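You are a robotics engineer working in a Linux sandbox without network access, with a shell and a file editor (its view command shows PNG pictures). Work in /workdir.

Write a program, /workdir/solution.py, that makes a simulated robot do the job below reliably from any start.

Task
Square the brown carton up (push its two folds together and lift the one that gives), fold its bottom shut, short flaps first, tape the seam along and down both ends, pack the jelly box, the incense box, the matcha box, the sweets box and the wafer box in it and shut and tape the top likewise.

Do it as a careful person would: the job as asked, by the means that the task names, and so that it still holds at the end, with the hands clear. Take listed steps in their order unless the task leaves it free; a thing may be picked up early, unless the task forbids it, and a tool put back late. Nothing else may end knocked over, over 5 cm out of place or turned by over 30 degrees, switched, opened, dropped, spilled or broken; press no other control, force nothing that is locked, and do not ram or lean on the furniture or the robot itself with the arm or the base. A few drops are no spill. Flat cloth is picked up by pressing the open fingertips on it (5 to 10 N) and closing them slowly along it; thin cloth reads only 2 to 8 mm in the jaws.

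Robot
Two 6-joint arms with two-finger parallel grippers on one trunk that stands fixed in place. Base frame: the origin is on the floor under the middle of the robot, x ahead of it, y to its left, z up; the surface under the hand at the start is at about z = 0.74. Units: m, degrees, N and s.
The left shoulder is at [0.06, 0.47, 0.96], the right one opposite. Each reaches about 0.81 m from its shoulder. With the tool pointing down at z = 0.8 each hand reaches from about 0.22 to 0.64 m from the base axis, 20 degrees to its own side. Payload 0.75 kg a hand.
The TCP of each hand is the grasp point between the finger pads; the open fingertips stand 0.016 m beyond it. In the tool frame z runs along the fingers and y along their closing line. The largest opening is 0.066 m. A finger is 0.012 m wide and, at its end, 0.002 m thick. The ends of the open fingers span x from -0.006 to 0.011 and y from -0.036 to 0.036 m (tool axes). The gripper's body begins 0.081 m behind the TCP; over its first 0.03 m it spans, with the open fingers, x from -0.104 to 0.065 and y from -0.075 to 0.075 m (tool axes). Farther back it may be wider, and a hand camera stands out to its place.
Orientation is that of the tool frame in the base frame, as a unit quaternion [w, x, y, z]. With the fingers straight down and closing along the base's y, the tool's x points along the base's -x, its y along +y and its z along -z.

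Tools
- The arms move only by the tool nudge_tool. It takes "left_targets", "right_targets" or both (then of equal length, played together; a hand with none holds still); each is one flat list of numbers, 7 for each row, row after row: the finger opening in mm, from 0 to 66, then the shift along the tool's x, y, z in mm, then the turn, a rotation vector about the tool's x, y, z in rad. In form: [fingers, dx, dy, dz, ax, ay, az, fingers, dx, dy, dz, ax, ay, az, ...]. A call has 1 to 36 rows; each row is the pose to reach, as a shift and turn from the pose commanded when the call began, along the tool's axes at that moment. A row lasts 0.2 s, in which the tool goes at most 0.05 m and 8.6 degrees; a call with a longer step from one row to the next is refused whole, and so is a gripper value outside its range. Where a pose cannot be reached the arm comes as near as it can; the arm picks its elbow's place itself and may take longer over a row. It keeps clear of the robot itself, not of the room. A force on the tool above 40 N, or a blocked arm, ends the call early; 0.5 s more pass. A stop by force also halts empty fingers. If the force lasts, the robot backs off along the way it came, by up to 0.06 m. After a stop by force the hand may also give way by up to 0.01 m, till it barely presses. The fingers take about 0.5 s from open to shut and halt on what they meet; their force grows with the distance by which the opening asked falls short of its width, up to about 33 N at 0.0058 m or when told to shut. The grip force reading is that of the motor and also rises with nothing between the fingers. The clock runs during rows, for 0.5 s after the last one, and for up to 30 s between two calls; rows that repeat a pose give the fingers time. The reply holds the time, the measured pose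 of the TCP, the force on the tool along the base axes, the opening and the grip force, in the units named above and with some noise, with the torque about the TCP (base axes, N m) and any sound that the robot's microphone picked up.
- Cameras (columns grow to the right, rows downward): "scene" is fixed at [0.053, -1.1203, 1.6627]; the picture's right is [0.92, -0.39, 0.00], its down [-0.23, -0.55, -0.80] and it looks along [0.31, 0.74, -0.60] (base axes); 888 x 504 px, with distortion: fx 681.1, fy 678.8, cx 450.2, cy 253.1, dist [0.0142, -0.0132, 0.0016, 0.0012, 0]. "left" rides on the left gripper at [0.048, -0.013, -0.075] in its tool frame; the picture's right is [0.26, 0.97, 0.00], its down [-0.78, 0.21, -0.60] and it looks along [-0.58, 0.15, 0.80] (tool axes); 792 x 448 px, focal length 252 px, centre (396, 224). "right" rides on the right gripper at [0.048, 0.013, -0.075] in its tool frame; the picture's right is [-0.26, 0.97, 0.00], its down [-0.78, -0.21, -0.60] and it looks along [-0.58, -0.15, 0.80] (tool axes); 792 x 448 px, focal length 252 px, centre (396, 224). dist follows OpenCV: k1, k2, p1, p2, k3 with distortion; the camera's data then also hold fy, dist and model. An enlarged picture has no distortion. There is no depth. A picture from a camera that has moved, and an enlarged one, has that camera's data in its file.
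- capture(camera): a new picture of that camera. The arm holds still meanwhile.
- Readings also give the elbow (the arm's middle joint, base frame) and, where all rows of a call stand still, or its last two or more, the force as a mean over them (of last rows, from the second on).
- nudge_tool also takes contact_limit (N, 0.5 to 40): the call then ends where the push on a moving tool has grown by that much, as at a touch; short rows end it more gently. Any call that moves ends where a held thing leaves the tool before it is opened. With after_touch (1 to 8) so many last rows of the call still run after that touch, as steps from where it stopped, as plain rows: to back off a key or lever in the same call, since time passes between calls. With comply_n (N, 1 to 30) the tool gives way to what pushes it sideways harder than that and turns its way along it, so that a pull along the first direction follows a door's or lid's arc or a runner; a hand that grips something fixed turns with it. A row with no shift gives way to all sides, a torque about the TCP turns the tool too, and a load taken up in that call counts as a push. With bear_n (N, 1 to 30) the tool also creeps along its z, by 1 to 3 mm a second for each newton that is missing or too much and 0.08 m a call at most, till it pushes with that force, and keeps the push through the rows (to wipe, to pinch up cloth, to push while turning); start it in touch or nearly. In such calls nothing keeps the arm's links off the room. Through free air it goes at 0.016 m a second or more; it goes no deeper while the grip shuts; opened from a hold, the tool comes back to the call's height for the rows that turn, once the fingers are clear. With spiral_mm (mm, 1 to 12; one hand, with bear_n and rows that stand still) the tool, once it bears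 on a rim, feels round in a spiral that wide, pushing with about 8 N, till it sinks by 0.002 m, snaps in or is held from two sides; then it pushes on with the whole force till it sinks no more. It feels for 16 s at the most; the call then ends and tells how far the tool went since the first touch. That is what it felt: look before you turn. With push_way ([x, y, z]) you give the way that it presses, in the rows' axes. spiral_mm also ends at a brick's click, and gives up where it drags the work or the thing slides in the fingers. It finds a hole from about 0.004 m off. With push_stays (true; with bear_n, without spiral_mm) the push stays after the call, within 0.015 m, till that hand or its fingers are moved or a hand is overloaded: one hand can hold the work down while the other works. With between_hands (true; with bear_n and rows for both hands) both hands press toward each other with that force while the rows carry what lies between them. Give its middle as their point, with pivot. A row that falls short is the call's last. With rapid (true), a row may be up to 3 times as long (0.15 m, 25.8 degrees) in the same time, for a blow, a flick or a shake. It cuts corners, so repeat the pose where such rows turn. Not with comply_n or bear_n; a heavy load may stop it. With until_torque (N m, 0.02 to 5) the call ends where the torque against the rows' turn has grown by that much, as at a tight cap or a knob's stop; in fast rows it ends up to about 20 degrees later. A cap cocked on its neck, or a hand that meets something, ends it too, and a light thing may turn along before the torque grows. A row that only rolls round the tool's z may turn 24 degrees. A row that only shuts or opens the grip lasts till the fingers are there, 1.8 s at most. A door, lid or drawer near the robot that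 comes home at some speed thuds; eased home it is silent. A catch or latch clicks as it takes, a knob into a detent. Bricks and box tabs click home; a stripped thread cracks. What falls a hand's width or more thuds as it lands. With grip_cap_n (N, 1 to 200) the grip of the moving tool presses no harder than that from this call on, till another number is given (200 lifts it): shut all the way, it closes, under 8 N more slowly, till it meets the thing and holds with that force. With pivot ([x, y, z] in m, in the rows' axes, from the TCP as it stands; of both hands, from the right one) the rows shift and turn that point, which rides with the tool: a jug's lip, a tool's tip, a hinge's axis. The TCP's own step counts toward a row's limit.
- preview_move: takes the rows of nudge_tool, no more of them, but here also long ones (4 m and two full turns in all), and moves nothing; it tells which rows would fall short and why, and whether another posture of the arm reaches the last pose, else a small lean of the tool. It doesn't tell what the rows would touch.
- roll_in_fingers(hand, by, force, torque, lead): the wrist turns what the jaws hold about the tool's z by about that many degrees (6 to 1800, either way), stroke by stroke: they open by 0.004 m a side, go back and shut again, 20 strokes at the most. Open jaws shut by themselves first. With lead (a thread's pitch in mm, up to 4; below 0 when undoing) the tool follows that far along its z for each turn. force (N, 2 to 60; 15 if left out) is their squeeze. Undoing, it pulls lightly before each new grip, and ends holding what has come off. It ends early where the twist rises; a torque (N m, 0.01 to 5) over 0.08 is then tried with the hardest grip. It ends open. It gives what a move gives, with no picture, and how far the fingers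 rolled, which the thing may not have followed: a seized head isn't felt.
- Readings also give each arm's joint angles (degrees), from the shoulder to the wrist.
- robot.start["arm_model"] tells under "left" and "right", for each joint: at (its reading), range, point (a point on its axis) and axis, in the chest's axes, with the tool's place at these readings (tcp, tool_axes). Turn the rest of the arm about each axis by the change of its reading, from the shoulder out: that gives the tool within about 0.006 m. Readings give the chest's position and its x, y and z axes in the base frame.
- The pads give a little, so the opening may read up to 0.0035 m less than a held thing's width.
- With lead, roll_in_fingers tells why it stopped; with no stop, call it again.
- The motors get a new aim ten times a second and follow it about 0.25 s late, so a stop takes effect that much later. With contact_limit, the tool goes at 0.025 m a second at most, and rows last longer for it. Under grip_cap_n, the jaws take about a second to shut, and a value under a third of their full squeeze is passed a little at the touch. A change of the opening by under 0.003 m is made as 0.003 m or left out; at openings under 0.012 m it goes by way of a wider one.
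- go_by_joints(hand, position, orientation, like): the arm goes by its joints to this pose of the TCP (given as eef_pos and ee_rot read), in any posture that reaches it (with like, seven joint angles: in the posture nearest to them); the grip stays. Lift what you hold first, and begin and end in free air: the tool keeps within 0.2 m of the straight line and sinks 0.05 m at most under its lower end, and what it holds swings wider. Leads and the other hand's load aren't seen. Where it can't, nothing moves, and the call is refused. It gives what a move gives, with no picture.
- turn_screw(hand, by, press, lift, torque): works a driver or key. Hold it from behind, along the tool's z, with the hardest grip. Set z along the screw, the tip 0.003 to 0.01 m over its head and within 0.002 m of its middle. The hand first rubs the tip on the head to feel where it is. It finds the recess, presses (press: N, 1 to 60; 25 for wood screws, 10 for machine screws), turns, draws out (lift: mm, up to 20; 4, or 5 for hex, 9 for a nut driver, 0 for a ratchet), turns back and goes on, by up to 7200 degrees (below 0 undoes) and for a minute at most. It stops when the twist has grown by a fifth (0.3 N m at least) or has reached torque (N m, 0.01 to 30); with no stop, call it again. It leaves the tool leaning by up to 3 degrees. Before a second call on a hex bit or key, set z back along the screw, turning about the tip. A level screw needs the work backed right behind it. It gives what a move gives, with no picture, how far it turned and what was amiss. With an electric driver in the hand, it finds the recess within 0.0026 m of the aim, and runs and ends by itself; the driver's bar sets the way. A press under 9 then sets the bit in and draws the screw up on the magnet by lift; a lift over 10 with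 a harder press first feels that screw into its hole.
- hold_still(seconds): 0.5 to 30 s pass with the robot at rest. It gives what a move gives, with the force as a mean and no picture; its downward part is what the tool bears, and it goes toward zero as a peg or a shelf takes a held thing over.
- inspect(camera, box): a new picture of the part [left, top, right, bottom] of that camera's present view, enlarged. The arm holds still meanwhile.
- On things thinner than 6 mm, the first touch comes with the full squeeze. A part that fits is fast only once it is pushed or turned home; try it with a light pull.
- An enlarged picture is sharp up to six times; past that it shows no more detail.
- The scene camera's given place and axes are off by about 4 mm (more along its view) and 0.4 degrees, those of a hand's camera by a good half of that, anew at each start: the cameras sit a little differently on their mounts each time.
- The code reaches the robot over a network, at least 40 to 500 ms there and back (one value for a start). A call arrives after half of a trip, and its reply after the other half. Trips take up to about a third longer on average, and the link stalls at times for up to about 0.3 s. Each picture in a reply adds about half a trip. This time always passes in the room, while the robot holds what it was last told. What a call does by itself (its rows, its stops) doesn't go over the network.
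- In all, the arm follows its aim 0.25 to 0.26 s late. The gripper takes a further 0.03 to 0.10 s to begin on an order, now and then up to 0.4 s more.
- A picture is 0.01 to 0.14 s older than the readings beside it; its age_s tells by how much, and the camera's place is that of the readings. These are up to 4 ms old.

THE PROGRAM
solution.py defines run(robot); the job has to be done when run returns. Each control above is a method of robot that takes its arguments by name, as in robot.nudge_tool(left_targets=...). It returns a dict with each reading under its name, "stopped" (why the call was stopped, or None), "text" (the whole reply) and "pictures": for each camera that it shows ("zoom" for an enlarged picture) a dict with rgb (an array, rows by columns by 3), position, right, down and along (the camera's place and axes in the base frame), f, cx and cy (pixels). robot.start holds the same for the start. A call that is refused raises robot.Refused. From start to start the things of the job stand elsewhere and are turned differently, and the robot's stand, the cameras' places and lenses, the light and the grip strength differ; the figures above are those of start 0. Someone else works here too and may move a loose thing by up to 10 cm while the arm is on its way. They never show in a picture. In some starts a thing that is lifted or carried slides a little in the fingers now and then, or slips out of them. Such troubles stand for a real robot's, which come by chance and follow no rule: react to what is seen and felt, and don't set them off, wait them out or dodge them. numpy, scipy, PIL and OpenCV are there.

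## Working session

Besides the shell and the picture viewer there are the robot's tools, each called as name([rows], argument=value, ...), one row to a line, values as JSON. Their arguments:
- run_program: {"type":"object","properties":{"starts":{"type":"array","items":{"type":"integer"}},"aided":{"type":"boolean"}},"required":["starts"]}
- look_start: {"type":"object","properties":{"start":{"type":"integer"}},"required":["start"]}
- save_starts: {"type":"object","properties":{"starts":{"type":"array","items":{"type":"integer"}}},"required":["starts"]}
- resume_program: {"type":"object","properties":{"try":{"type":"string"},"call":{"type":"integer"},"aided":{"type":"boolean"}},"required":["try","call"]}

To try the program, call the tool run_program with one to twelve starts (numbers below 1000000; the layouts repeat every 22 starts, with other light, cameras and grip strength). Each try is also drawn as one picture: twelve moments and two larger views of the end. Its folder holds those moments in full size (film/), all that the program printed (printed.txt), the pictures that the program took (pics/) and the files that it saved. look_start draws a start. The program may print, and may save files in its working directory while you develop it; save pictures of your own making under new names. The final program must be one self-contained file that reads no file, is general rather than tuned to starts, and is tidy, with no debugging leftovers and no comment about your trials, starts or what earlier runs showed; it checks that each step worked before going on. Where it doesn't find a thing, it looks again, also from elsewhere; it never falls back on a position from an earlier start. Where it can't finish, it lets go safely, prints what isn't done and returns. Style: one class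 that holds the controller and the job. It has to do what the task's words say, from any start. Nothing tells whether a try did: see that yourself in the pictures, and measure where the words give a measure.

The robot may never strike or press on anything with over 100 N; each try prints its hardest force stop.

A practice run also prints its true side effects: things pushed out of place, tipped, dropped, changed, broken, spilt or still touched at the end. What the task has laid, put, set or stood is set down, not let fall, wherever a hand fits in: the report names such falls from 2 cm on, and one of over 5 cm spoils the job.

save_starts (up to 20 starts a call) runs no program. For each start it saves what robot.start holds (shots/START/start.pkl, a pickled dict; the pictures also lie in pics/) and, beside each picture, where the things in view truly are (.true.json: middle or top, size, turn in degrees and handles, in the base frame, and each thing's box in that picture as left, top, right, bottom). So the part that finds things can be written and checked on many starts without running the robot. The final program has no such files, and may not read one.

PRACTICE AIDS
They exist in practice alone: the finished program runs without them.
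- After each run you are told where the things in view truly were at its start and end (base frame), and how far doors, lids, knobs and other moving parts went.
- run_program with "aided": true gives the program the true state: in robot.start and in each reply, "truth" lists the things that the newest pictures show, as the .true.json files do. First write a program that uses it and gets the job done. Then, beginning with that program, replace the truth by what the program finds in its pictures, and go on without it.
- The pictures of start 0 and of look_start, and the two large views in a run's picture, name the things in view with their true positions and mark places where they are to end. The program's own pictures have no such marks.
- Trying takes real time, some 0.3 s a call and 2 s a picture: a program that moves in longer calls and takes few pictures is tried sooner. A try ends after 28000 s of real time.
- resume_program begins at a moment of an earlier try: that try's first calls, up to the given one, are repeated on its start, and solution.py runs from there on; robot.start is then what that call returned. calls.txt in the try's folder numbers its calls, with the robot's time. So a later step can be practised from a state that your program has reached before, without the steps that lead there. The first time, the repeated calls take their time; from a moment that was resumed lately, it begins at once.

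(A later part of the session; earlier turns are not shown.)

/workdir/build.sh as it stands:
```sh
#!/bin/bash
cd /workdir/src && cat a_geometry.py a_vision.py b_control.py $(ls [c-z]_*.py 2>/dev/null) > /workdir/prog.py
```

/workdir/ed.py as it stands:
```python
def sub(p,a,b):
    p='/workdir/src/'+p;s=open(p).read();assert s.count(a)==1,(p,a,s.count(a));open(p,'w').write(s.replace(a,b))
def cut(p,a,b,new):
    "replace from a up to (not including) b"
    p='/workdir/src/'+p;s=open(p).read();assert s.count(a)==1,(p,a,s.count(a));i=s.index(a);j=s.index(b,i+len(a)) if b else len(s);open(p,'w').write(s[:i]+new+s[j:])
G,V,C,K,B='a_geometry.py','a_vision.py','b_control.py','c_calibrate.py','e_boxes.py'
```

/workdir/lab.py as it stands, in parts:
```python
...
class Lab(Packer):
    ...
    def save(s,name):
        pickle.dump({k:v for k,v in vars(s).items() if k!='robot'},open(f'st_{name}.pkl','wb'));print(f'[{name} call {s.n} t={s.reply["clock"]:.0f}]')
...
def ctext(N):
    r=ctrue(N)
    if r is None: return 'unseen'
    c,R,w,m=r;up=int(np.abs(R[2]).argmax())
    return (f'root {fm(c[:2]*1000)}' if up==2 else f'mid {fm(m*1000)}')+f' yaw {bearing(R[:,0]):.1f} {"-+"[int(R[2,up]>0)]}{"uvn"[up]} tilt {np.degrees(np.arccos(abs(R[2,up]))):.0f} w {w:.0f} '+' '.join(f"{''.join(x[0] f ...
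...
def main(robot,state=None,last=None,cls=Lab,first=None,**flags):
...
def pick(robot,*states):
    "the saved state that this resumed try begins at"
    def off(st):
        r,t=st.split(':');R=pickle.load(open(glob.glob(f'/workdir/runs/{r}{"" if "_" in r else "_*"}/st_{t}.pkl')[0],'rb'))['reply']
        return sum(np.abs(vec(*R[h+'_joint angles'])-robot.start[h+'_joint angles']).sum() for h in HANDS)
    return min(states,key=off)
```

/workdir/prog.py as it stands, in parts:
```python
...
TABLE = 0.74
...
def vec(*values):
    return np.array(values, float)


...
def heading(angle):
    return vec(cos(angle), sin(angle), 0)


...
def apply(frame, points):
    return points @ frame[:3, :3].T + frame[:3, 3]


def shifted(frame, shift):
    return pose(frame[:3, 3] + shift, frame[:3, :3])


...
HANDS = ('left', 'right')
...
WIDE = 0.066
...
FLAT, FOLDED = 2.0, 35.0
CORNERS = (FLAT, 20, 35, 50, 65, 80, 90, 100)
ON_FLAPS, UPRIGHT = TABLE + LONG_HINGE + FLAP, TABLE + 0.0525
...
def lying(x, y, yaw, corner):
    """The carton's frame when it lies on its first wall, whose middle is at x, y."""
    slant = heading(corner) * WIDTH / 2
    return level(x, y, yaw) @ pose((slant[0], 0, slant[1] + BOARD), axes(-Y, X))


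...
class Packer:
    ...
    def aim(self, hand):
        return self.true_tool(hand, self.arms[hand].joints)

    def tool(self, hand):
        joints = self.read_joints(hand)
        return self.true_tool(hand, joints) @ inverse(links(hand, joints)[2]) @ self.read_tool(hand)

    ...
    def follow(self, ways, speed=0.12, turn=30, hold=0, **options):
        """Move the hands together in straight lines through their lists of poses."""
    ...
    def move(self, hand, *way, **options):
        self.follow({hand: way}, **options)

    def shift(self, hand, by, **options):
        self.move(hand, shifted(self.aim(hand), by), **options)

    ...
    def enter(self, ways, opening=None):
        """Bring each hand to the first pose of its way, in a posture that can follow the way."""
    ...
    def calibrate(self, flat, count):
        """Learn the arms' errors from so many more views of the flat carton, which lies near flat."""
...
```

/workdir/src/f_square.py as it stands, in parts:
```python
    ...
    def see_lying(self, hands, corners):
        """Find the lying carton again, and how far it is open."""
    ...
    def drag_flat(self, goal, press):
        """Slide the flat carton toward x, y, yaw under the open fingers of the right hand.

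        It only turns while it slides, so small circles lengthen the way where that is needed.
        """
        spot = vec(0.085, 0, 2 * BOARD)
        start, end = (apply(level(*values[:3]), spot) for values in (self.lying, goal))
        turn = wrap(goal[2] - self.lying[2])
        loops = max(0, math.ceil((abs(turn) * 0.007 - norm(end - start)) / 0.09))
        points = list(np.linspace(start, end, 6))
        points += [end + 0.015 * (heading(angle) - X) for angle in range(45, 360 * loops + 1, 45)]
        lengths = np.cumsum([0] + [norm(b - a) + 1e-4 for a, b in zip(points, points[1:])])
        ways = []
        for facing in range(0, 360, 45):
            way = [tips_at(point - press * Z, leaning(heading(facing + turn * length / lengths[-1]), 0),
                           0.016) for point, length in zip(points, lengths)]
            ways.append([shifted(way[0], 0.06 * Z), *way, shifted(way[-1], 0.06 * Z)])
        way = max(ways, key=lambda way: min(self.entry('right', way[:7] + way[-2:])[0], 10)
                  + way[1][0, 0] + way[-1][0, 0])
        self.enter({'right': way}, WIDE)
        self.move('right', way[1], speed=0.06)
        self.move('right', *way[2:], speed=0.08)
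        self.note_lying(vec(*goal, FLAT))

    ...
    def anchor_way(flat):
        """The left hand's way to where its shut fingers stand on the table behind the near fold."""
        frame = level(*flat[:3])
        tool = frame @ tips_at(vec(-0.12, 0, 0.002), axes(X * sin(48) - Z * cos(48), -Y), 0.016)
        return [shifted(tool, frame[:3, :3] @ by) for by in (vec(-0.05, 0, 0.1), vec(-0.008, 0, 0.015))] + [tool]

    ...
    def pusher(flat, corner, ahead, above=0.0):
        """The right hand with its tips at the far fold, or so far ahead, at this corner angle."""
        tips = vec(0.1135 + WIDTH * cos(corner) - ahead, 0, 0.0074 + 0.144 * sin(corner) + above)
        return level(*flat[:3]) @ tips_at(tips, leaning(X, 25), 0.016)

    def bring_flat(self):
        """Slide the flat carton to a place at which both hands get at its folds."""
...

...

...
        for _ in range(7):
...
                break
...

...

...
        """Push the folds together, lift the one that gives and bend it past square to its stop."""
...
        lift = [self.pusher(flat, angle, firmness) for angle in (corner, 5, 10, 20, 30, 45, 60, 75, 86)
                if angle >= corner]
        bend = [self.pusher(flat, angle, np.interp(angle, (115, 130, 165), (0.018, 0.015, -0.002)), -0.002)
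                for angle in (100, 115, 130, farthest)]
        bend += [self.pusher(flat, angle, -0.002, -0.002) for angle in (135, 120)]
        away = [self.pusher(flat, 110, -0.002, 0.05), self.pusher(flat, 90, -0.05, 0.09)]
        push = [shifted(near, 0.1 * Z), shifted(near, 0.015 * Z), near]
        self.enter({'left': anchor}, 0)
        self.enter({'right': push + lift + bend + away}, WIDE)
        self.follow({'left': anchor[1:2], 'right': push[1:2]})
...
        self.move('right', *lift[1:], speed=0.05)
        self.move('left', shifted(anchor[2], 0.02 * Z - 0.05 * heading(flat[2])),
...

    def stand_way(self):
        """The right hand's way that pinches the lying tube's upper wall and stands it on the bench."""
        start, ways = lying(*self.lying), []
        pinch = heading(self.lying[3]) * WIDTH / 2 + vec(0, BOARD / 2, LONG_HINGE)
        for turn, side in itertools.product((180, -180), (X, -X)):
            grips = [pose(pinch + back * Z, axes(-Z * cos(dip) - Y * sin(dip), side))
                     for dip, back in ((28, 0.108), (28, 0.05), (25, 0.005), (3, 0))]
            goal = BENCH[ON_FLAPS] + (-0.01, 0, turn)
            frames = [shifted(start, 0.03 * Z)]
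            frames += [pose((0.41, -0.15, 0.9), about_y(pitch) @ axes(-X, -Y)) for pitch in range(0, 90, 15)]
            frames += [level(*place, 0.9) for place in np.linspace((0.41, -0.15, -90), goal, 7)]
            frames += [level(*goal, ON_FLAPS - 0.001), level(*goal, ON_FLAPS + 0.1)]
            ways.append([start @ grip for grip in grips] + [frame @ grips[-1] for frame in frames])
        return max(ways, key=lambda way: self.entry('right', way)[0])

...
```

resume_program(try="087_start3", call=205, aided=true)

```text
start 3: the program ran to its end; ended at 759 s after 65 calls; force stops 1, the hardest at 40 N; side effects: none; picture: runs/092_start3/film.png
truly, at the start (base frame, m): brown carton middle [0.408, -0.318, 0.742], turned -57.0 degrees; jelly box middle [0.265, -0.049, 0.756], turned 106.0 degrees; brown carton inside top [0.37, -0.342, 0.818], turned -57.0 degrees; incense box middle [0.406, -0.107, 0.754], turned 37.0 degrees; matcha box middle [0.377, 0.001, 0.759], turned -155.0 degrees; sweets box middle [0.626, -0.255, 0.756], turned 159.0 degrees; wafer box middle [0.543, -0.026, 0.758], turned -55.0 degrees; brown carton front bottom flap middle [0.333, -0.366, 0.742], turned to 0.0 degrees (shut 90.0, open 0.0); brown carton left bottom flap middle [0.317, -0.334, 0.748], turned to 0.0 degrees (shut 90.0, open 0.0); brown carton back bottom flap middle [0.413, -0.492, 0.751], turned to 0.0 degrees (shut 90.0, open 0.0); brown carton left wall middle [0.389, -0.288, 0.748], turned to 2.0 degrees (shut 90.0, open 0.0); brown carton back wall middle [0.488, -0.444, 0.751], turned to 178.0 degrees (shut 90.0, open 0.0); brown carton left top flap middle [0.46, -0.242, 0.748], turned to 0.0 degrees (shut 90.0, open 0.0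); brown carton front top flap middle [0.483, -0.27, 0.742], turned to 0.0 degrees (shut 90.0, open 0.0); brown carton back top flap middle [0.563, -0.396, 0.751], turned to 0.0 degrees (shut 90.0, open 0.0); red tape gun middle [0.418, -0.714, 0.769], turned 6.0 degrees
truly, at the end (base frame, m): brown carton middle [0.419, -0.12, 0.742], turned -89.0 degrees; jelly box middle [0.363, 0.213, 0.756], turned -89.0 degrees; brown carton inside top [0.374, -0.12, 0.818], turned -89.0 degrees; incense box middle [0.5, 0.211, 0.754], turned 91.0 degrees; matcha box middle [0.431, 0.213, 0.759], turned -89.0 degrees; sweets box middle [0.296, 0.213, 0.756], turned -89.0 degrees; wafer box middle [0.57, 0.216, 0.758], turned -89.0 degrees; brown carton left wall middle [0.418, -0.085, 0.748], turned to 2.0 degrees (shut 90.0, open 0.0); brown carton right wall middle [0.422, -0.305, 0.744], turned to 2.0 degrees (shut 90.0, open 0.0); brown carton left top flap middle [0.503, -0.083, 0.749], turned to -0.9 degrees (shut 90.0, open 0.0); brown carton left bottom flap middle [0.333, -0.086, 0.749], turned to -0.8 degrees (shut 90.0, open 0.0); brown carton back wall middle [0.421, -0.27, 0.751], turned to 178.0 degrees (shut 90.0, open 0.0); brown carton right top flap middle [0.506, -0.303, 0.745], turned to 0.3 degrees (shut 90.0, open 0.0); brown carton right bottom flap middle [0.337, -0.306, 0.745], turned to 0.6 degrees (shut 90.0, open 0.0); brown carton front top flap middle [0.508, -0.118, 0.742], turned to 0.6 degrees (shut 90.0, open 0.0); brown carton front bottom flap middle [0.33, -0.121, 0.742], turned to 0.6 degrees (shut 90.0, open 0.0)
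truly, parts that move: brown carton front bottom flap turns from 90 (shut) to 0 (open) degrees: 0 at the start, 0 to 0.6 on the way, 0.6 at the end; brown carton left bottom flap turns from 90 (shut) to 0 (open) degrees: 0 at the start, -0.8 to 0 on the way, -0.8 at the end; brown carton back bottom flap turns from 90 (shut) to 0 (open) degrees: 0 at the start, -0.3 to 0 on the way, -0.3 at the end; brown carton left wall turns from 90 (shut) to 0 (open) degrees: 2 at the start, 2 to 2.1 on the way, 2 at the end; brown carton back wall turns from 90 (shut) to 0 (open) degrees: 178 at the start, 177.9 to 178 on the way, 178 at the end; brown carton left top flap turns from 90 (shut) to 0 (open) degrees: 0 at the start, -0.9 to 0 on the way, -0.9 at the end; brown carton front top flap turns from 90 (shut) to 0 (open) degrees: 0 at the start, 0 to 0.6 on the way, 0.6 at the end; brown carton back top flap turns from 90 (shut) to 0 (open) degrees: 0 at the start, -0.4 to 0 on the way, -0.4 at the end
TimeoutError: x | troubles 1 cpu 12
```

```bash
cd /workdir && cut -c1-170 runs/092*/log.txt | head -40; cat src/c_calibrate.py | head -80
```

```text
#213 see_lying 319,-187,-37,2 | root 318,-184 yaw -36.8 +n tilt 0 w 2 
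#219 see_lying 384,-151,-86,2 | root 382,-148 yaw -85.4 +n tilt 0 w 2 
#224 see_lying 412,-152,-90,2 | root 410,-148 yaw -89.5 +n tilt 0 w 2 
#253 calibrate 412.2,-150.3,-90.0,2.0 | root 410,-148 yaw -89.5 +n tilt 0 w 2 
[flat call 253 t=720]
left -0.3,0.6,-0.2,2.8,-1.7,0.1,-0.0,-0.6,0.1,-1.6,3.6,0.4,-0.0,-0.1,-0.0,-0.4,0.2,-3.1
right -1.4,0.6,-0.4,4.4,1.1,-0.2,0.3,-0.5,-0.4,1.6,-3.6,-1.3,-0.0,-0.2,-0.1,1.4,-1.2,1.3
 257 l tip -120,1,6 F -9,-9,7 o0 r tip 278,-0,6 F -2,-0,5 o66 | root 410,-148 yaw -89.5 +n tilt 0 w 2 
 258 l tip -120,1,6 F -8,-8,6 o0 r tip 278,-0,6 F -1,1,5 o66 | root 410,-148 yaw -89.5 +n tilt 0 w 2 
 259 l tip -119,1,6 F -7,-6,7 o0 r tip 263,-1,4 F 3,8,-1 o66 | root 411,-148 yaw -89.6 +n tilt 0 w 2 
 260 l tip -121,4,6 F -10,-6,6 o0 r tip 252,1,4 F 7,10,-4 o66 | root 411,-138 yaw -90.1 +n tilt 0 w 2 
 261 l tip -123,6,6 F -12,-5,8 o0 r tip 250,1,4 F 12,7,-5 o66 | root 411,-137 yaw -90.1 +n tilt 0 w 2 
 262 l tip -123,7,4 F -10,-4,6 o0 r tip 248,1,21 F 10,10,-8 o66 | root 412,-135 yaw -90.3 +n tilt 3 w 2 
 263 l tip -124,7,4 F -13,-5,8 o0 r tip 246,-1,43 F 13,-3,-6 o66 | root 411,-134 yaw -90.4 +n tilt 6 w 2 
 264 l tip -124,7,4 F -15,-5,10 o0 r tip 242,1,67 F 18,-3,-5 o66 | root 412,-133 yaw -90.1 +n tilt 10 w 2 
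 265 l tip -125,8,4 F -16,-4,10 o0 r tip 235,5,91 F 29,-3,-1 o66 | root 413,-131 yaw -89.9 +n tilt 14 w 2 
 266 l tip -126,9,4 F -17,-5,10 o0 r tip 228,10,113 F 37,-2,1 o66 | root 415,-128 yaw -89.3 +n tilt 18 w 2 
   !267 stopped in row 3 (right hand): the force on the tool passed its limit at 40 N (the readings are from after the stop); the commanded pose is now the measured one
     q 4,11,116,-156,-54,76 F5,-0,4
Trouble: a move was cut short: stopped in row 3 (right hand): the force on the tool passed its limit at 40 N (the readings are from after the stop); the commanded pose is
Traceback (most recent call last):
  File "/workdir/prog.py", line 2378, in work
    stages[0][1]()
    ~~~~~~~~~~~~^^
  File "/workdir/lab.py", line 180, in g
    def g(): step();s.save(name)
             ~~~~^^
  File "/workdir/prog.py", line 1680, in set_up_carton
    self.square_up()
    ~~~~~~~~~~~~~~^^
  File "solution.py", line 11, in square_up
    s.open_flat(.023,145);raise TimeoutError('x')
    ~~~~~~~~~~~^^^^^^^^^^
  File "/workdir/prog.py", line 1618, in open_flat
    self.move('right', *lift[1:], speed=0.05)
    ~~~~~~~~~^^^^^^^^^^^^^^^^^^^^^^^^^^^^^^^^
  File "/workdir/prog.py", line 878, in move
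    self.follow({hand: way}, **options)
    ~~~~~~~~~~~^^^^^^^^^^^^^^^^^^^^^^^^
  File "solution.py", line 7, in follow

    # ------------------------------------------------------------ calibration

    def find_flat(self, views):
        """Where on the table the views show the flat carton, or None."""
        _, rough = search(lying_carton, vec(0.45, -0.2, 0), (0.2, 0.4, 90), (0.016, 0.016, 7), views)
        turned = vec(*rough[:2] + WIDTH * heading(rough[2])[:2], rough[2] + 180)
        options = []
        for guess in (rough, turned):
            score, guess = search(lying_carton, guess, (0.024, 0.024, 8), (0.004, 0.004, 1.5), views)
            found = fit(lying_carton, guess, (0.01, 0.01, 3), views, windows=(0.008, 0.005))
            options.append((found.share * found.tried, score, found.values))
        _, score, values = max(options, key=lambda option: option[0])
        return vec(*values[:2], wrap(values[2])) if score > 0.2 else None

    @staticmethod
    def sight_flat(view, flat, rough):
        """The turn about the camera and the shift by which the flat carton seems to be moved."""
        shape, eye = lying_carton(flat), view.pose[:3, 3]

        def motion(values):
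            return pose(eye + values[3:], spin(values[:3])) @ pose(-eye)
        guess = np.zeros(6)
        if rough:
            tilts = np.arange(-9, 9.1, 1.0)
            turns = [np.r_[view.pose[:3, :3] @ turn, 0, 0, 0]
                     for turn in itertools.product(tilts, tilts, tilts[1::2])]
            guess = turns[colour_scores(view, shape, [], np.array(list(map(motion, turns))),
                                        0.007).argmax()]
        return fit(lambda values: placed(motion(values), shape), guess, (3,) * 3 + (0.02,) * 3, [view],
                   windows=(0.012, 0.008, 0.005, 0.004, 0.003) if rough else (0.005, 0.004, 0.003))

    def adjust(self, sightings, flats):
        """Fit the errors of both arms, and the carton's places, to the sightings of it."""
        spread = np.r_[np.tile(np.repeat((1, 3, 0.5, 0.005, 0.25, 0.0022), 3), 2),
                       np.tile((0.03, 0.03, 3), len(flats))]
        middle = np.r_[np.zeros(36), np.ravel(flats)]
        floor = np.diag(np.repeat((0.08, 0.0005), 3) ** 2)
        weights = [np.linalg.cholesky(np.linalg.inv(2 * np.linalg.inv(found.information) + floor)).T
                   for _, found in sightings]

        def residuals(scaled):
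            values, result = middle + scaled * spread, []
            for (view, found), weight in zip(sightings, weights):
                errors = values[:36].reshape(2, 18)[HANDS.index(view.name)]
                motion = (view.pose @ inverse(self.true_camera(view.name, view.joints, view.given, errors))
                          @ level(*values[36:].reshape(-1, 3)[view.round])
                          @ inverse(level(*flats[view.round])))
                eye = view.pose[:3, 3]
                miss = weight @ (np.r_[spin_of(motion[:3, :3]), apply(motion, eye) - eye] - found.values)
                result.append(miss / (1 + miss @ miss / 25) ** 0.25)
            return np.concatenate(result + [scaled])
        solution = least_squares(residuals, np.zeros(len(middle)), max_nfev=15)
        values = middle + solution.x * spread
        for hand, errors in zip(HANDS, values[:36].reshape(2, 18)):
            self.arms[hand].errors = errors
        return list(values[36:].reshape(-1, 3))

    def calibrate(self, flat, count):
        """Learn the arms' errors from so many more views of the flat carton, which lies near flat."""
        self.note_lying(vec(*flat[:3], FLAT))
        self.flats.append(flat[:3])
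        self.gauge += self.gauge_views(count)
        for rough in (len(self.flats) == 1, False, False):
            sightings = []
            for view in self.gauge:
                view.pose = self.true_camera(view.name, view.joints, view.given)
                found = self.sight_flat(view, self.flats[view.round], rough)
                if found.tried > 60 and found.share > 0.6:
                    sightings.append((view, found))
            self.flats = self.adjust(sightings, self.flats)
        for hand in HANDS:
            if sum(view.name == hand and view.round == len(self.flats) - 1
                   for view, _ in sightings) < count / 2:
                raise RuntimeError(f'the {hand} camera did not see the flat carton often enough')
        self.note_lying(vec(*self.flats[-1], FLAT))

    def gauge_views(self, count):
        """So many pictures of the flat carton from each hand, in postures that differ much."""
        target, views = lying(*self.flats[-1], FLAT)[:3, 3], []
```

```bash
cd /workdir && cat > e1.py <<'E'
from ed import *
F='f_square.py'
cut(F,"    def open_flat(self, firmness, farthest):","    def stand_way",'''    def tip_height(self, hand):
        return apply(self.tool(hand), 0.016 * Z)[2] - TABLE

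    def feel_table(self, hand):
        """Lower a hand until its tips stand on the table, and tell at what height they read."""
        for _ in range(7):
            before = self.tip_height(hand)
            self.shift(hand, -0.003 * Z)
            if before - self.tip_height(hand) < 0.0012:
                break
        return self.tip_height(hand)

    def meet_fold(self, flat, height):
        """Bring the right hand's tips to the far fold, at this height, for the flat carton only
        opens to a push on the very line of its folds. Tell how much higher they have to aim."""
        table = self.feel_table('right') - 0.0034
        above = table + height - 0.0074
        for ahead in (-0.018, -0.012, -0.007, -0.003, 0.001):
            self.move('right', self.pusher(flat, 0, ahead, above), speed=0.03)
            above += 0.7 * (table + height - self.tip_height('right'))
        return above

    def open_flat(self, height, firmness, farthest):
        """Push the folds together, lift the one that gives and bend it past square to its stop."""
        flat, corner = self.lying, self.lying[3] - FLAT if self.lying[3] >= 10 else 0
        anchor, near = self.anchor_way(flat), self.pusher(flat, corner, -0.018)
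        lift = [self.pusher(flat, angle, firmness) for angle in (corner, 5, 10, 20, 30, 45, 60, 75, 86)
                if angle >= corner]
        bend = [self.pusher(flat, angle, np.interp(angle, (115, 130, 165), (0.018, 0.015, -0.002)), -0.002)
                for angle in (100, 115, 130, farthest)]
        bend += [self.pusher(flat, angle, -0.002, -0.002) for angle in (135, 120)]
        away = [self.pusher(flat, 110, -0.002, 0.05), self.pusher(flat, 90, -0.05, 0.09)]
        push = [shifted(near, 0.1 * Z), shifted(near, 0.015 * Z), near]
        self.enter({'left': anchor}, 0)
        self.enter({'right': push + lift + bend + away}, WIDE)
        self.follow({'left': anchor[1:2], 'right': push[1:2]})
        self.follow({'left': anchor[2:], 'right': push[2:]}, speed=0.03)
        self.feel_table('left')
        self.move('right', shifted(lift[0], Z * (0 if corner else self.meet_fold(flat, height))), speed=0.03)
        self.move('right', *lift[1:], speed=0.05)
        self.move('left', shifted(anchor[2], 0.02 * Z - 0.05 * heading(flat[2])),
                  shifted(anchor[0], 0.1 * Z - 0.06 * heading(flat[2])))
        self.note_lying(vec(*flat[:3], 90))
        with contextlib.suppress(RuntimeError):
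            self.move('right', *bend[:4], speed=0.05, hold=20)
        self.move('right', *bend[4:], *away, speed=0.08)

    def square_up(self):
        for manner in ((0.0082, 0.023, 145), (0.0095, 0.026, 152), (0.007, 0.026, 158),
                       (0.011, 0.03, 165), (0.0082, 0.032, 150), (0.0055, 0.026, 155)):
            if abs(self.lying[3] - 90) < 9:
                return
            try:
                if self.lying[3] < 10:
                    self.bring_flat()
                    if len(self.flats) < 2:
                        self.calibrate(self.lying, 5)
                self.open_flat(*manner)
            except RuntimeError as trouble:
                self.recover(trouble)
            self.see_lying(HANDS, CORNERS)
        if abs(self.lying[3] - 90) >= 9:
            raise TimeoutError('the carton does not stay square')

''')
E
python3 e1.py; ./build.sh; sed -i 's/^NAMES=.*/NAMES="cal found parked stand shut taped over packed shut2 done".split()/' lab.py
cat > solution.py <<'E'
import sys;sys.path.insert(0,'/workdir')
from lab import *
class T(Step):
    chunk=4
    def feel_table(s,h): s.on=1;return super().feel_table(h)
    def note_lying(s,v): s.on=0;super().note_lying(v)
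    def square_up(s):
        if len(s.flats)<2: s.bring_flat();s.calibrate(s.lying,5);s.save('flat')
        s.open_flat(.0082,.023,145);print(ctext(s.now));raise TimeoutError('x')
    def recover(s,t): s.on=0;print(t)
    def clear_away(s): pass
def run(robot):
    main(robot,pick(robot,'092_start3:flat','087_start4:parked'),'stand',cls=T,first='stand')
E
```

```text
(no output)
```

resume_program(try="092_start3", call=253, aided=true)

```text
start 3: the program ran to its end; ended at 769 s after 25 calls; force stops 0; side effects: none; picture: runs/093_start3/film.png
truly, at the start (base frame, m): brown carton middle [0.408, -0.318, 0.742], turned -57.0 degrees; jelly box middle [0.265, -0.049, 0.756], turned 106.0 degrees; brown carton inside top [0.37, -0.342, 0.818], turned -57.0 degrees; incense box middle [0.406, -0.107, 0.754], turned 37.0 degrees; matcha box middle [0.377, 0.001, 0.759], turned -155.0 degrees; sweets box middle [0.626, -0.255, 0.756], turned 159.0 degrees; wafer box middle [0.543, -0.026, 0.758], turned -55.0 degrees; brown carton front bottom flap middle [0.333, -0.366, 0.742], turned to 0.0 degrees (shut 90.0, open 0.0); brown carton left bottom flap middle [0.317, -0.334, 0.748], turned to 0.0 degrees (shut 90.0, open 0.0); brown carton back bottom flap middle [0.413, -0.492, 0.751], turned to 0.0 degrees (shut 90.0, open 0.0); brown carton left wall middle [0.389, -0.288, 0.748], turned to 2.0 degrees (shut 90.0, open 0.0); brown carton back wall middle [0.488, -0.444, 0.751], turned to 178.0 degrees (shut 90.0, open 0.0); brown carton left top flap middle [0.46, -0.242, 0.748], turned to 0.0 degrees (shut 90.0, open 0.0); brown carton front top flap middle [0.483, -0.27, 0.742], turned to 0.0 degrees (shut 90.0, open 0.0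); brown carton back top flap middle [0.563, -0.396, 0.751], turned to 0.0 degrees (shut 90.0, open 0.0); red tape gun middle [0.418, -0.714, 0.769], turned 6.0 degrees
truly, at the end (base frame, m): brown carton middle [0.416, -0.117, 0.742], turned -90.0 degrees; jelly box middle [0.363, 0.213, 0.756], turned -89.0 degrees; brown carton inside top [0.372, -0.117, 0.818], turned -90.0 degrees; incense box middle [0.5, 0.211, 0.754], turned 91.0 degrees; matcha box middle [0.431, 0.213, 0.759], turned -89.0 degrees; sweets box middle [0.296, 0.213, 0.756], turned -89.0 degrees; wafer box middle [0.57, 0.216, 0.758], turned -89.0 degrees; brown carton left wall middle [0.416, -0.007, 0.819], turned to 88.9 degrees (shut 90.0, open 0.0); brown carton left bottom flap middle [0.331, -0.007, 0.819], turned to 0.0 degrees (shut 90.0, open 0.0); brown carton left top flap middle [0.501, -0.006, 0.819], turned to 0.0 degrees (shut 90.0, open 0.0); brown carton right wall middle [0.416, -0.23, 0.819], turned to 88.9 degrees (shut 90.0, open 0.0); brown carton right bottom flap middle [0.332, -0.231, 0.818], turned to -0.0 degrees (shut 90.0, open 0.0); brown carton right top flap middle [0.501, -0.23, 0.818], turned to -0.0 degrees (shut 90.0, open 0.0); brown carton back wall middle [0.416, -0.12, 0.895], turned to 91.1 degrees (shut 90.0, open 0.0); brown carton back bottom flap middle [0.327, -0.12, 0.895], turned to 0.0 degrees (shut 90.0, open 0.0); brown carton back top flap middle [0.505, -0.12, 0.895], turned to 0.0 degrees (shut 90.0, open 0.0)
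truly, parts that move: brown carton front bottom flap turns from 90 (shut) to 0 (open) degrees: 0 at the start, 0 to 0.1 on the way, 0.1 at the end; brown carton left bottom flap turns from 90 (shut) to 0 (open) degrees: 0 at the start, 0 to 0 on the way, 0 at the end; brown carton back bottom flap turns from 90 (shut) to 0 (open) degrees: 0 at the start, 0 to 0 on the way, 0 at the end; brown carton left wall turns from 90 (shut) to 0 (open) degrees: 2 at the start, 2 to 135 on the way, 88.9 at the end; brown carton back wall turns from 90 (shut) to 0 (open) degrees: 178 at the start, 45 to 178 on the way, 91.1 at the end; brown carton left top flap turns from 90 (shut) to 0 (open) degrees: 0 at the start, 0 to 0 on the way, 0 at the end; brown carton front top flap turns from 90 (shut) to 0 (open) degrees: 0 at the start, 0 to 0.4 on the way, 0.4 at the end; brown carton back top flap turns from 90 (shut) to 0 (open) degrees: 0 at the start, 0 to 0 on the way, 0 at the end
Not done: squaring the carton up | troubles 0 cpu 0
```

resume_program(try="087_start4", call=157, aided=true)

```text
start 4: the program ran to its end; ended at 684 s after 62 calls; force stops 1, the hardest at 44 N; side effects: none; picture: runs/094_start4/film.png
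truly, at the start (base frame, m): brown carton middle [0.395, -0.304, 0.742], turned -76.0 degrees; jelly box middle [0.384, -0.029, 0.756], turned -133.0 degrees; brown carton inside top [0.352, -0.315, 0.818], turned -76.0 degrees; incense box middle [0.355, 0.124, 0.754], turned 8.0 degrees; matcha box middle [0.636, -0.069, 0.759], turned -66.0 degrees; sweets box middle [0.496, -0.035, 0.756], turned -56.0 degrees; wafer box middle [0.605, 0.129, 0.758], turned 1.0 degrees; brown carton left wall middle [0.386, -0.27, 0.748], turned to 2.0 degrees (shut 90.0, open 0.0); brown carton front top flap middle [0.481, -0.282, 0.742], turned to 0.0 degrees (shut 90.0, open 0.0); brown carton left top flap middle [0.469, -0.249, 0.748], turned to 0.0 degrees (shut 90.0, open 0.0); brown carton back wall middle [0.432, -0.449, 0.751], turned to 178.0 degrees (shut 90.0, open 0.0); brown carton back top flap middle [0.518, -0.427, 0.751], turned to 0.0 degrees (shut 90.0, open 0.0); brown carton front bottom flap middle [0.309, -0.326, 0.742], turned to 0.0 degrees (shut 90.0, open 0.0); brown carton left bottom flap middle [0.304, -0.291, 0.748], turned to 0.0 degrees (shut 90.0, open 0.0); brown carton right wall middle [0.441, -0.483, 0.744], turned to 2.0 degrees (shut 90.0, open 0.0); brown carton back bottom flap middle [0.346, -0.471, 0.751], turned to 0.0 degrees (shut 90.0, open 0.0)
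truly, at the end (base frame, m): brown carton middle [0.412, -0.128, 0.742], turned -88.0 degrees; jelly box middle [0.366, 0.212, 0.756], turned -90.0 degrees; brown carton inside top [0.367, -0.13, 0.818], turned -88.0 degrees; matcha box middle [0.435, 0.208, 0.759], turned 90.0 degrees; sweets box middle [0.298, 0.208, 0.756], turned 90.0 degrees; brown carton left wall middle [0.407, -0.018, 0.819], turned to 89.1 degrees (shut 90.0, open 0.0); brown carton left bottom flap middle [0.323, -0.021, 0.819], turned to 0.0 degrees (shut 90.0, open 0.0); brown carton left top flap middle [0.492, -0.014, 0.819], turned to 0.0 degrees (shut 90.0, open 0.0); brown carton right wall middle [0.416, -0.241, 0.819], turned to 89.1 degrees (shut 90.0, open 0.0); brown carton right bottom flap middle [0.331, -0.244, 0.818], turned to -0.0 degrees (shut 90.0, open 0.0); brown carton right top flap middle [0.501, -0.238, 0.818], turned to 0.0 degrees (shut 90.0, open 0.0); brown carton back wall middle [0.412, -0.13, 0.895], turned to 90.9 degrees (shut 90.0, open 0.0); brown carton back bottom flap middle [0.323, -0.134, 0.895], turned to 0.0 degrees (shut 90.0, open 0.0); brown carton back top flap middle [0.501, -0.127, 0.895], turned to 0.0 degrees (shut 90.0, open 0.0); brown carton front bottom flap middle [0.323, -0.132, 0.742], turned to 0.2 degrees (shut 90.0, open 0.0); brown carton front top flap middle [0.5, -0.125, 0.742], turned to 0.2 degrees (shut 90.0, open 0.0)
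truly, parts that move: brown carton left wall turns from 90 (shut) to 0 (open) degrees: 2 at the start, 2 to 135 on the way, 89.1 at the end; brown carton front top flap turns from 90 (shut) to 0 (open) degrees: 0 at the start, 0 to 0.2 on the way, 0.2 at the end; brown carton left top flap turns from 90 (shut) to 0 (open) degrees: 0 at the start, 0 to 0 on the way, 0 at the end; brown carton back wall turns from 90 (shut) to 0 (open) degrees: 178 at the start, 45 to 178 on the way, 90.9 at the end; brown carton back top flap turns from 90 (shut) to 0 (open) degrees: 0 at the start, 0 to 0 on the way, 0 at the end; brown carton front bottom flap turns from 90 (shut) to 0 (open) degrees: 0 at the start, 0 to 0.2 on the way, 0.2 at the end; brown carton left bottom flap turns from 90 (shut) to 0 (open) degrees: 0 at the start, 0 to 0 on the way, 0 at the end; brown carton right wall turns from 90 (shut) to 0 (open) degrees: 2 at the start, 2 to 135 on the way, 89.1 at the end
Not done: squaring the carton up | troubles 0 cpu 18
```

```bash
cd /workdir && cut -c1-130 runs/093*/log.txt runs/094*/log.txt
```

```text
 258 l tip -119,1,3 F -9,-9,7 o0 r tip 281,-1,6 F -1,-1,5 o66 | root 410,-148 yaw -89.5 +n tilt 0 w 2 
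 259 l tip -119,1,2 F -10,-8,8 o0 r tip 281,-1,6 F 1,-1,5 o66 | root 410,-148 yaw -89.5 +n tilt 0 w 2 
 260 l tip -119,1,2 F -9,-8,8 o0 r tip 281,-2,4 F 0,-7,9 o66 | root 410,-148 yaw -89.5 +n tilt 0 w 2 
 261 l tip -119,1,2 F -9,-7,7 o0 r tip 281,-1,4 F 1,-13,18 o65 | root 410,-148 yaw -89.5 +n tilt 0 w 2 
 262 l tip -118,1,2 F -10,-7,8 o0 r tip 282,-1,5 F 2,8,-8 o66 | root 410,-148 yaw -89.5 +n tilt 0 w 2 
 263 l tip -118,1,2 F -8,-6,8 o0 r tip 275,-0,8 F 1,9,-8 o66 | root 410,-148 yaw -89.5 +n tilt 0 w 2 
 264 l tip -118,1,2 F -7,-7,7 o0 r tip 271,-1,9 F 2,10,-7 o66 | root 410,-148 yaw -89.5 +n tilt 0 w 2 
 265 l tip -118,1,2 F -8,-5,8 o0 r tip 266,-1,9 F 1,11,-8 o66 | root 410,-148 yaw -89.5 +n tilt 0 w 2 
 266 l tip -118,1,2 F -7,-6,7 o0 r tip 263,-1,8 F 3,12,-7 o66 | root 411,-148 yaw -89.6 +n tilt 0 w 2 
 267 l tip -122,8,2 F -14,-5,9 o0 r tip 251,0,8 F 11,10,-7 o66 | root 410,-137 yaw -90.3 +n tilt 0 w 2 
 268 l tip -123,9,2 F -13,-5,8 o0 r tip 247,-0,36 F 11,2,-7 o66 | root 410,-136 yaw -90.4 +n tilt 1 w 10 
 269 l tip -123,9,2 F -14,-4,9 o0 r tip 234,3,70 F 11,-1,-5 o66 | root 410,-136 yaw -90.5 +n tilt 0 w 27 
 270 l tip -123,9,2 F -12,-5,9 o0 r tip 212,4,102 F 10,-2,-2 o66 | root 410,-136 yaw -90.5 +n tilt 0 w 42 
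 271 l tip -123,9,2 F -12,-4,8 o0 r tip 181,5,129 F 8,-2,1 o66 | root 410,-136 yaw -90.6 +n tilt 0 w 58 
 272 l tip -123,9,2 F -10,-3,8 o0 r tip 142,4,147 F 6,-0,0 o66 | root 410,-137 yaw -90.6 +n tilt 0 w 75 
 273 l tip -123,9,2 F -11,-2,7 o0 r tip 102,3,154 F 6,-9,4 o66 | root 410,-137 yaw -90.6 +n tilt 1 w 91 
 274 l tip -178,-1,38 F 9,9,-8 o0 r tip 101,3,154 F 6,-8,6 o66 | root 410,-137 yaw -90.3 +n tilt 0 w 90 
 275 l tip -208,-0,129 F 9,11,-6 o0 r tip 101,3,154 F 5,-6,4 o66 | root 410,-137 yaw -90.2 +n tilt 0 w 90 
 276 l tip -229,-1,197 F 0,0,-7 o0 r tip 100,4,154 F 4,-6,4 o66 | root 410,-137 yaw -90.2 +n tilt 0 w 91 
root 416,-117 yaw -89.9 +n tilt 0 w 89 
x
Not done: squaring the carton up
   !161 stopped in row 2 (right hand): the force on the tool passed its limit at 44 N (the readings are from after the stop); the 
     q 15,26,116,-2,38,-164 F9,7,3
a move was cut short: stopped in row 2 (right hand): the force on the tool passed its limit at 44 N (the readings are from after t
#164 see_lying 399,-302,-75,2 | root 398,-302 yaw -75.3 +n tilt 0 w 2 
#169 see_lying 409,-156,-87,2 | root 407,-157 yaw -86.8 +n tilt 0 w 2 
#195 calibrate 408.6,-157.0,-86.8,2.0 | root 407,-157 yaw -86.8 +n tilt 0 w 2 
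[flat call 195 t=612]
 200 l tip -121,1,1 F -17,-9,17 o0 r tip 283,-2,8 F -1,-3,5 o66 | root 407,-157 yaw -86.8 +n tilt 0 w 2 
 201 l tip -120,1,1 F -15,-8,17 o0 r tip 283,-2,5 F -1,-4,4 o66 | root 407,-157 yaw -86.8 +n tilt 0 w 2 
 202 l tip -120,1,1 F -13,-8,15 o0 r tip 283,-1,5 F -0,-13,13 o65 | root 407,-157 yaw -86.8 +n tilt 0 w 2 
 203 l tip -120,1,1 F -12,-8,16 o0 r tip 282,-2,6 F 1,5,-8 o66 | root 407,-157 yaw -86.8 +n tilt 0 w 2 
 204 l tip -120,1,1 F -12,-6,15 o0 r tip 275,-1,9 F 3,10,-6 o66 | root 407,-157 yaw -86.8 +n tilt 0 w 2 
 205 l tip -120,2,1 F -12,-7,15 o0 r tip 270,-1,9 F 3,10,-6 o66 | root 407,-157 yaw -86.8 +n tilt 0 w 2 
 206 l tip -119,2,1 F -11,-6,15 o0 r tip 267,-1,9 F 3,10,-7 o66 | root 407,-157 yaw -86.8 +n tilt 0 w 2 
 207 l tip -119,2,1 F -11,-6,15 o0 r tip 263,-2,10 F 2,10,-7 o66 | root 407,-157 yaw -86.8 +n tilt 0 w 2 
 208 l tip -121,5,1 F -10,-2,14 o0 r tip 250,-0,9 F 11,11,-7 o66 | root 407,-146 yaw -87.3 +n tilt 0 w 2 
 209 l tip -121,5,1 F -12,-4,15 o0 r tip 248,-0,38 F 11,4,-6 o66 | root 406,-145 yaw -87.6 +n tilt 3 w 6 
 210 l tip -121,5,1 F -10,-3,14 o0 r tip 234,2,71 F 10,-2,-5 o66 | root 406,-146 yaw -87.5 +n tilt 0 w 27 
 211 l tip -121,6,1 F -10,-2,13 o0 r tip 212,3,103 F 8,-2,-4 o66 | root 406,-146 yaw -87.6 +n tilt 0 w 42 
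 212 l tip -121,6,1 F -9,-3,13 o0 r tip 181,3,129 F 7,-1,-1 o66 | root 407,-146 yaw -87.7 +n tilt 0 w 58 
 213 l tip -121,6,1 F -9,-0,13 o0 r tip 144,3,147 F 5,-0,-1 o66 | root 407,-146 yaw -88.0 +n tilt 0 w 74 
 214 l tip -121,6,1 F -9,-3,14 o0 r tip 104,3,154 F 6,-8,6 o66 | root 407,-146 yaw -87.9 +n tilt 1 w 90 
 215 l tip -182,-6,27 F 9,7,-9 o0 r tip 102,3,154 F 4,-10,4 o66 | root 407,-146 yaw -87.9 +n tilt 0 w 90 
 216 l tip -209,-1,117 F 10,9,-6 o0 r tip 101,3,154 F 4,-8,4 o66 | root 407,-146 yaw -87.9 +n tilt 0 w 90 
 217 l tip -230,-1,185 F 2,-0,-8 o0 r tip 101,3,154 F 4,-8,5 o66 | root 407,-146 yaw -87.8 +n tilt 0 w 90 
root 412,-128 yaw -87.8 +n tilt 0 w 89 
x
Not done: squaring the carton up
```

```bash
cd /workdir && cat > e1.py <<'E'
from ed import *
F='f_square.py'
sub(F,"""        self.move('right', way[1], speed=0.06)
        self.move('right', *way[2:], speed=0.08)
""","""        self.move('right', shifted(way[1], (press + 0.008) * Z), speed=0.06)
        error = self.feel_bottom('right') - spot[2]
        self.move('right', *(shifted(tool, error * Z) for tool in way[1:]), speed=0.08)
""")
s=open('src/'+F).read().replace('feel_table','feel_bottom').replace("until its tips stand on the table, and tell","until its tips stand on something, and tell");open('src/'+F,'w').write(s)
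E
python3 e1.py; ./build.sh; cat src/i_pack.py; grep -A8 "taped call" runs/087_start2/log.txt | cut -c1-150
```

```text
    # ------------------------------------------------------------ turning over and packing

    @staticmethod
    def at_end(hand, tilt, press):
        """Open fingers against the hand's own end wall, around a point on the carton's axis."""
        out = SIDE[hand] * X
        rotation = leaning(-out, -tilt)
        return tips_at(out * (0.1145 - press) - 0.003 * rotation[:, 0], rotation, 0.016)

    def turning_way(self, hand, place, roll):
        """A hand's way when the carton is lifted by its ends and rolled over about its length."""
        def at(height, turned, tilt, press=0.01):
            return level(*place, height) @ pose((0, 0, 0), spin(turned * X)) @ self.at_end(hand, tilt, press)
        first, last = at(0.832, 0, 79, -0.02), at(0.829, roll, 98, -0.02)
        return [shifted(first, 0.1 * Z), first, at(0.832, 0, 79), at(0.872, 0, 85),
                *(at(0.955, turned, 90) for turned in np.linspace(0, roll, 7)),
                at(0.869, roll, 98), at(0.829, roll, 98), last, shifted(last, 0.14 * Z)]

    def roll_carton(self):
        """Roll the carton from its open flaps onto its taped bottom."""
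        places = [vec(x, y, -90) for y in (-0.09, -0.11, -0.13, -0.15) for x in (0.37, 0.39)]
        self.bring_carton(next((place for place in places if all(
            self.is_open(hand, self.turning_way(hand, place, -180), WIDE, ['carton']) for hand in HANDS)),
            places[-1]))
        ways = {hand: self.turning_way(hand, self.standing[:3], -180) for hand in HANDS}
        self.enter(ways, WIDE)
        self.stretch(ways, 1, 2)
        self.stretch(ways, 2, 3, speed=0.04)
        self.stretch(ways, 3, 13, speed=0.06, turn=35)
        self.note_standing(UPRIGHT, vec(*self.standing[:3], 90, 0, 0, 0, 0))
        self.stretch(ways, 13, 14, speed=0.04)
        self.stretch(ways, 14)

    def turn_over(self):
        self.persist('turn the carton over', self.roll_carton, lambda: self.height == UPRIGHT)

    def splay_long_flaps(self):
        """Bend both long flaps outward at once, to make room for a hand between them."""
        ways = {}
        for hand, name in zip(HANDS, ('far', 'near')):
            rotation = leaning(-SIDE[hand] * X, -35)
            arc = [self.at_flap(name, angle, rotation, 0.055, -0.008, -SIDE[hand] * 0.01)
                   for angle in (18, 0, -25, -50, -75, -40, -10)]
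            ways[hand] = [shifted(arc[0], 0.06 * Z), *arc,
                          shifted(arc[-1], 0.08 * Z + 0.06 * SIDE[hand] * self.carton[:3, 0])]
        self.enter(ways, 0)
        self.stretch(ways, 1, 6, speed=0.05)
        self.wait(3)
        self.expect(near=-30, far=-30)
        self.stretch(ways, 6, speed=0.08)

    def over_floor(self, along, above):
        """The left hand upright in the carton, its tips so far along it and above its floor."""
        return self.carton @ tips_at(vec(along, -0.008, above - SHORT_HINGE + 0.0015), leaning(-Y, 0))

    def in_carton(self, name):
        """How far along and across the carton a box lies, and how far it is from lying across."""
        box = self.boxes[name]
        return (*apply(inverse(self.carton), box.frame[:3, 3])[:2],
                wrap(box.values[2] - self.standing[2] - 90, 180))

    def is_inside(self, name):
        return name in self.things and self.boxes[name].base > TABLE

    def is_packed(self, name):
        miss = self.in_carton(name)[0] - PACKING[name][0]
        return self.is_inside(name) and abs(miss) < (0.007 if abs(PACKING[name][0]) > 0.05 else 0.012)

    def see_packed(self):
        """Look into the carton from above, and find the boxes in it and those that got lost."""
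        hover = self.over_floor(-0.002, 0.195) @ pose((0, 0, 0), about_z(15))
        self.enter({'left': [hover, self.over_floor(0, 0.02)]}, WIDE)
        views = [trace_lines(self.picture('left'))]
        found = search(functools.partial(standing_carton, UPRIGHT), self.standing, (0.1, 0.1, 12),
                       (0.008, 0.008, 4), views, self.obstacles('carton'), line_scores)[1]
        if not self.is_at(found[:3], 0.012):
            raise RuntimeError('the carton has moved')
        for name, box in list(self.boxes.items()):
            if self.is_inside(name):
                self.spot_box(name, views, box.values, (0.036, 0.06, 30), box.base, [box.size])
            elif name not in self.things:
                any(self.spot_box(name, views, self.standing[:3], (0.06, 0.1, 90), FLOOR + lift)
                    for lift in (0, 0.033))
        lost = [name for name in BOXES if name not in self.things]
        if lost:
            self.find_boxes(*lost)

    def pack_box(self, name):
        """Lay a box across the carton, as near to its place as the hand gets."""
        size, (along, lift) = self.boxes[name].size, PACKING[name]
        grips = [shifted(grip, (size[2] / 2 - 0.014) * Z) for grip in self.box_grips()[:2]]
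        grip = next((grip for grip in grips if self.can_hold('left', name, self.boxes[name].values, grip)), None)
        if grip is None:
            self.park_boxes()
            return
        if not self.take_box('left', name, grip):
            return
        self.shift('left', 0.06 * Z, speed=0.1)
        along, rest = np.clip(along, -0.028, 0.028), lift + size[2] - 0.014
        way = [self.over_floor(-0.02, 0.212), self.over_floor(min(along, 0.005), 0.11),
               self.over_floor(along, rest + 0.045), self.over_floor(along, rest + 0.004)]
        self.enter({'left': way})
        self.check_hold('left', name)
        self.picture('left')
        self.move('left', *way[1:3], speed=0.08)
        self.move('left', way[3], speed=0.04, hold=1)
        self.arms['left'].load = []
        self.note_box(name, size, vec(*way[3][:2, 3], self.standing[2] + 90), FLOOR + lift)
        self.grip('left', min(size[1] + 0.007, WIDE), grip_cap_n=200)
        self.move('left', way[2], speed=0.06)
        self.move('left', *way[1::-1])

    def steadying_way(self):
        """The right hand's way to the corner of a long flap, by which it holds the carton still."""
        ways = []
        for name, steep, side in itertools.product(('far', 'near'), (45, 60, 30), (1, -1)):
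            out, angle = Y if name == 'far' else -Y, self.flap(name)
            up = Z * cos(angle) - out * sin(angle)
            rotation = axes(-X * cos(steep) - up * sin(steep), side * up)
            pinch = self.at_flap(name, angle, rotation, 0.05, BOARD / 2, 0.08)
            ways.append([pinch @ pose(-0.07 * Z), pinch])
        return self.best_way('right', ways, 0.04)

    def push_box(self, name):
        """Push a packed box along the floor to its place, at the last by opening the fingers."""
        (along, across, _), goal, size = self.in_carton(name), PACKING[name][0], self.boxes[name].size
        side, rest = np.sign(goal - along), PACKING[name][1] + 0.022
        behind = np.clip(along - side * (size[1] / 2 + 0.018), -0.026, 0.026)
        face = goal - side * (size[1] / 2 + 0.006)
        reach = np.clip(face, -0.023, 0.023)
        steadying = self.steadying_way()
        self.enter({'right': steadying}, 0.04)
        self.move('right', steadying[1], speed=0.06)
        self.pinch_card('right')
        self.arms['left'].opening = 0
        self.move('left', self.over_floor(min(behind, 0.005), 0.11), self.over_floor(behind, rest + 0.045))
        self.move('left', self.over_floor(behind, rest), speed=0.06)
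        self.move('left', self.over_floor(reach, rest), speed=0.04)
        for opening in np.linspace(0, min(2 * abs(face - reach), WIDE), 5)[1:]:
            self.grip('left', opening)
        self.move('left', self.over_floor(reach - side * 0.004, rest + 0.045), speed=0.06)
        self.move('left', self.over_floor(0, 0.11), self.over_floor(-0.02, 0.212))
        self.grip('right', 0.03)
        self.move('right', steadying[0])
        self.note_box(name, size, self.boxes[name].values + (goal - along) * self.carton[:3, 0],
                      self.boxes[name].base)

    def open_top(self):
        self.bring_carton(BENCH[UPRIGHT])
        self.persist('splay the long flaps', self.splay_long_flaps,
                     lambda: max(self.flap('near'), self.flap('far')) < -20)

    def pack(self):
        """Pack the boxes, four side by side and one on top, clear of the flaps' way."""
        self.open_top()
        steps_taken, lost = collections.Counter(), False
        for _ in range(30):
            try:
                if lost:
                    self.see_standing()
                    self.open_top()
                    self.see_packed()
                lost = False
                name = next((name for name in PACKING if not self.is_packed(name)
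                             and not (self.is_inside(name) and steps_taken[name] >= 3)), None)
                if name is None:
                    break
                if self.is_inside(name):
                    steps_taken[name] += 1
                    self.push_box(name)
                else:
                    self.pack_box(name)
                self.see_packed()
            except RuntimeError as trouble:
                self.recover(trouble)
                lost = True
        else:
            raise TimeoutError('not all of the boxes are in the carton')
        for name in BOXES:
            del self.things[name]
[taped call 295 t=947]
#305 true 371,-148,-89,89,90,90,90,90 err 2,-3,-0,-0,-2,-2,-2,-2 score 339 taped 
   low score 31
   low score 75
Trouble: the standing carton was not found
[over call 324 t=1063]
   !325 left hand out of reach, approached as far as the arm can: row 9 (row 9: the arm can't take that pose from this posture; short by 0.006 m and 3
     q 57,10,86,-47,1,98 F-4,12,1
   !326 left hand out of reach, approached as far as the arm can: row 1 (row 1: the arm can't take that pose from this posture; short by 0.009 m and 6
```

```bash
cd /workdir && cat > solution.py <<'E'
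import sys;sys.path.insert(0,'/workdir')
from lab import *
class T(Step):
    chunk=5
    def enter(s,ways,o=None):
        super().enter(ways,o)
        if len(ways.get('left',()))==15: s.save('turn');s.on=1
    def note_standing(s,h,v):
        if h==UPRIGHT: raise TimeoutError('x')
        super().note_standing(h,v)
    def recover(s,t): s.on=0;print(t)
    def clear_away(s): pass
def run(robot):
    main(robot,'087_start2:taped','over',cls=T)
E
```

```text
(no output)
```

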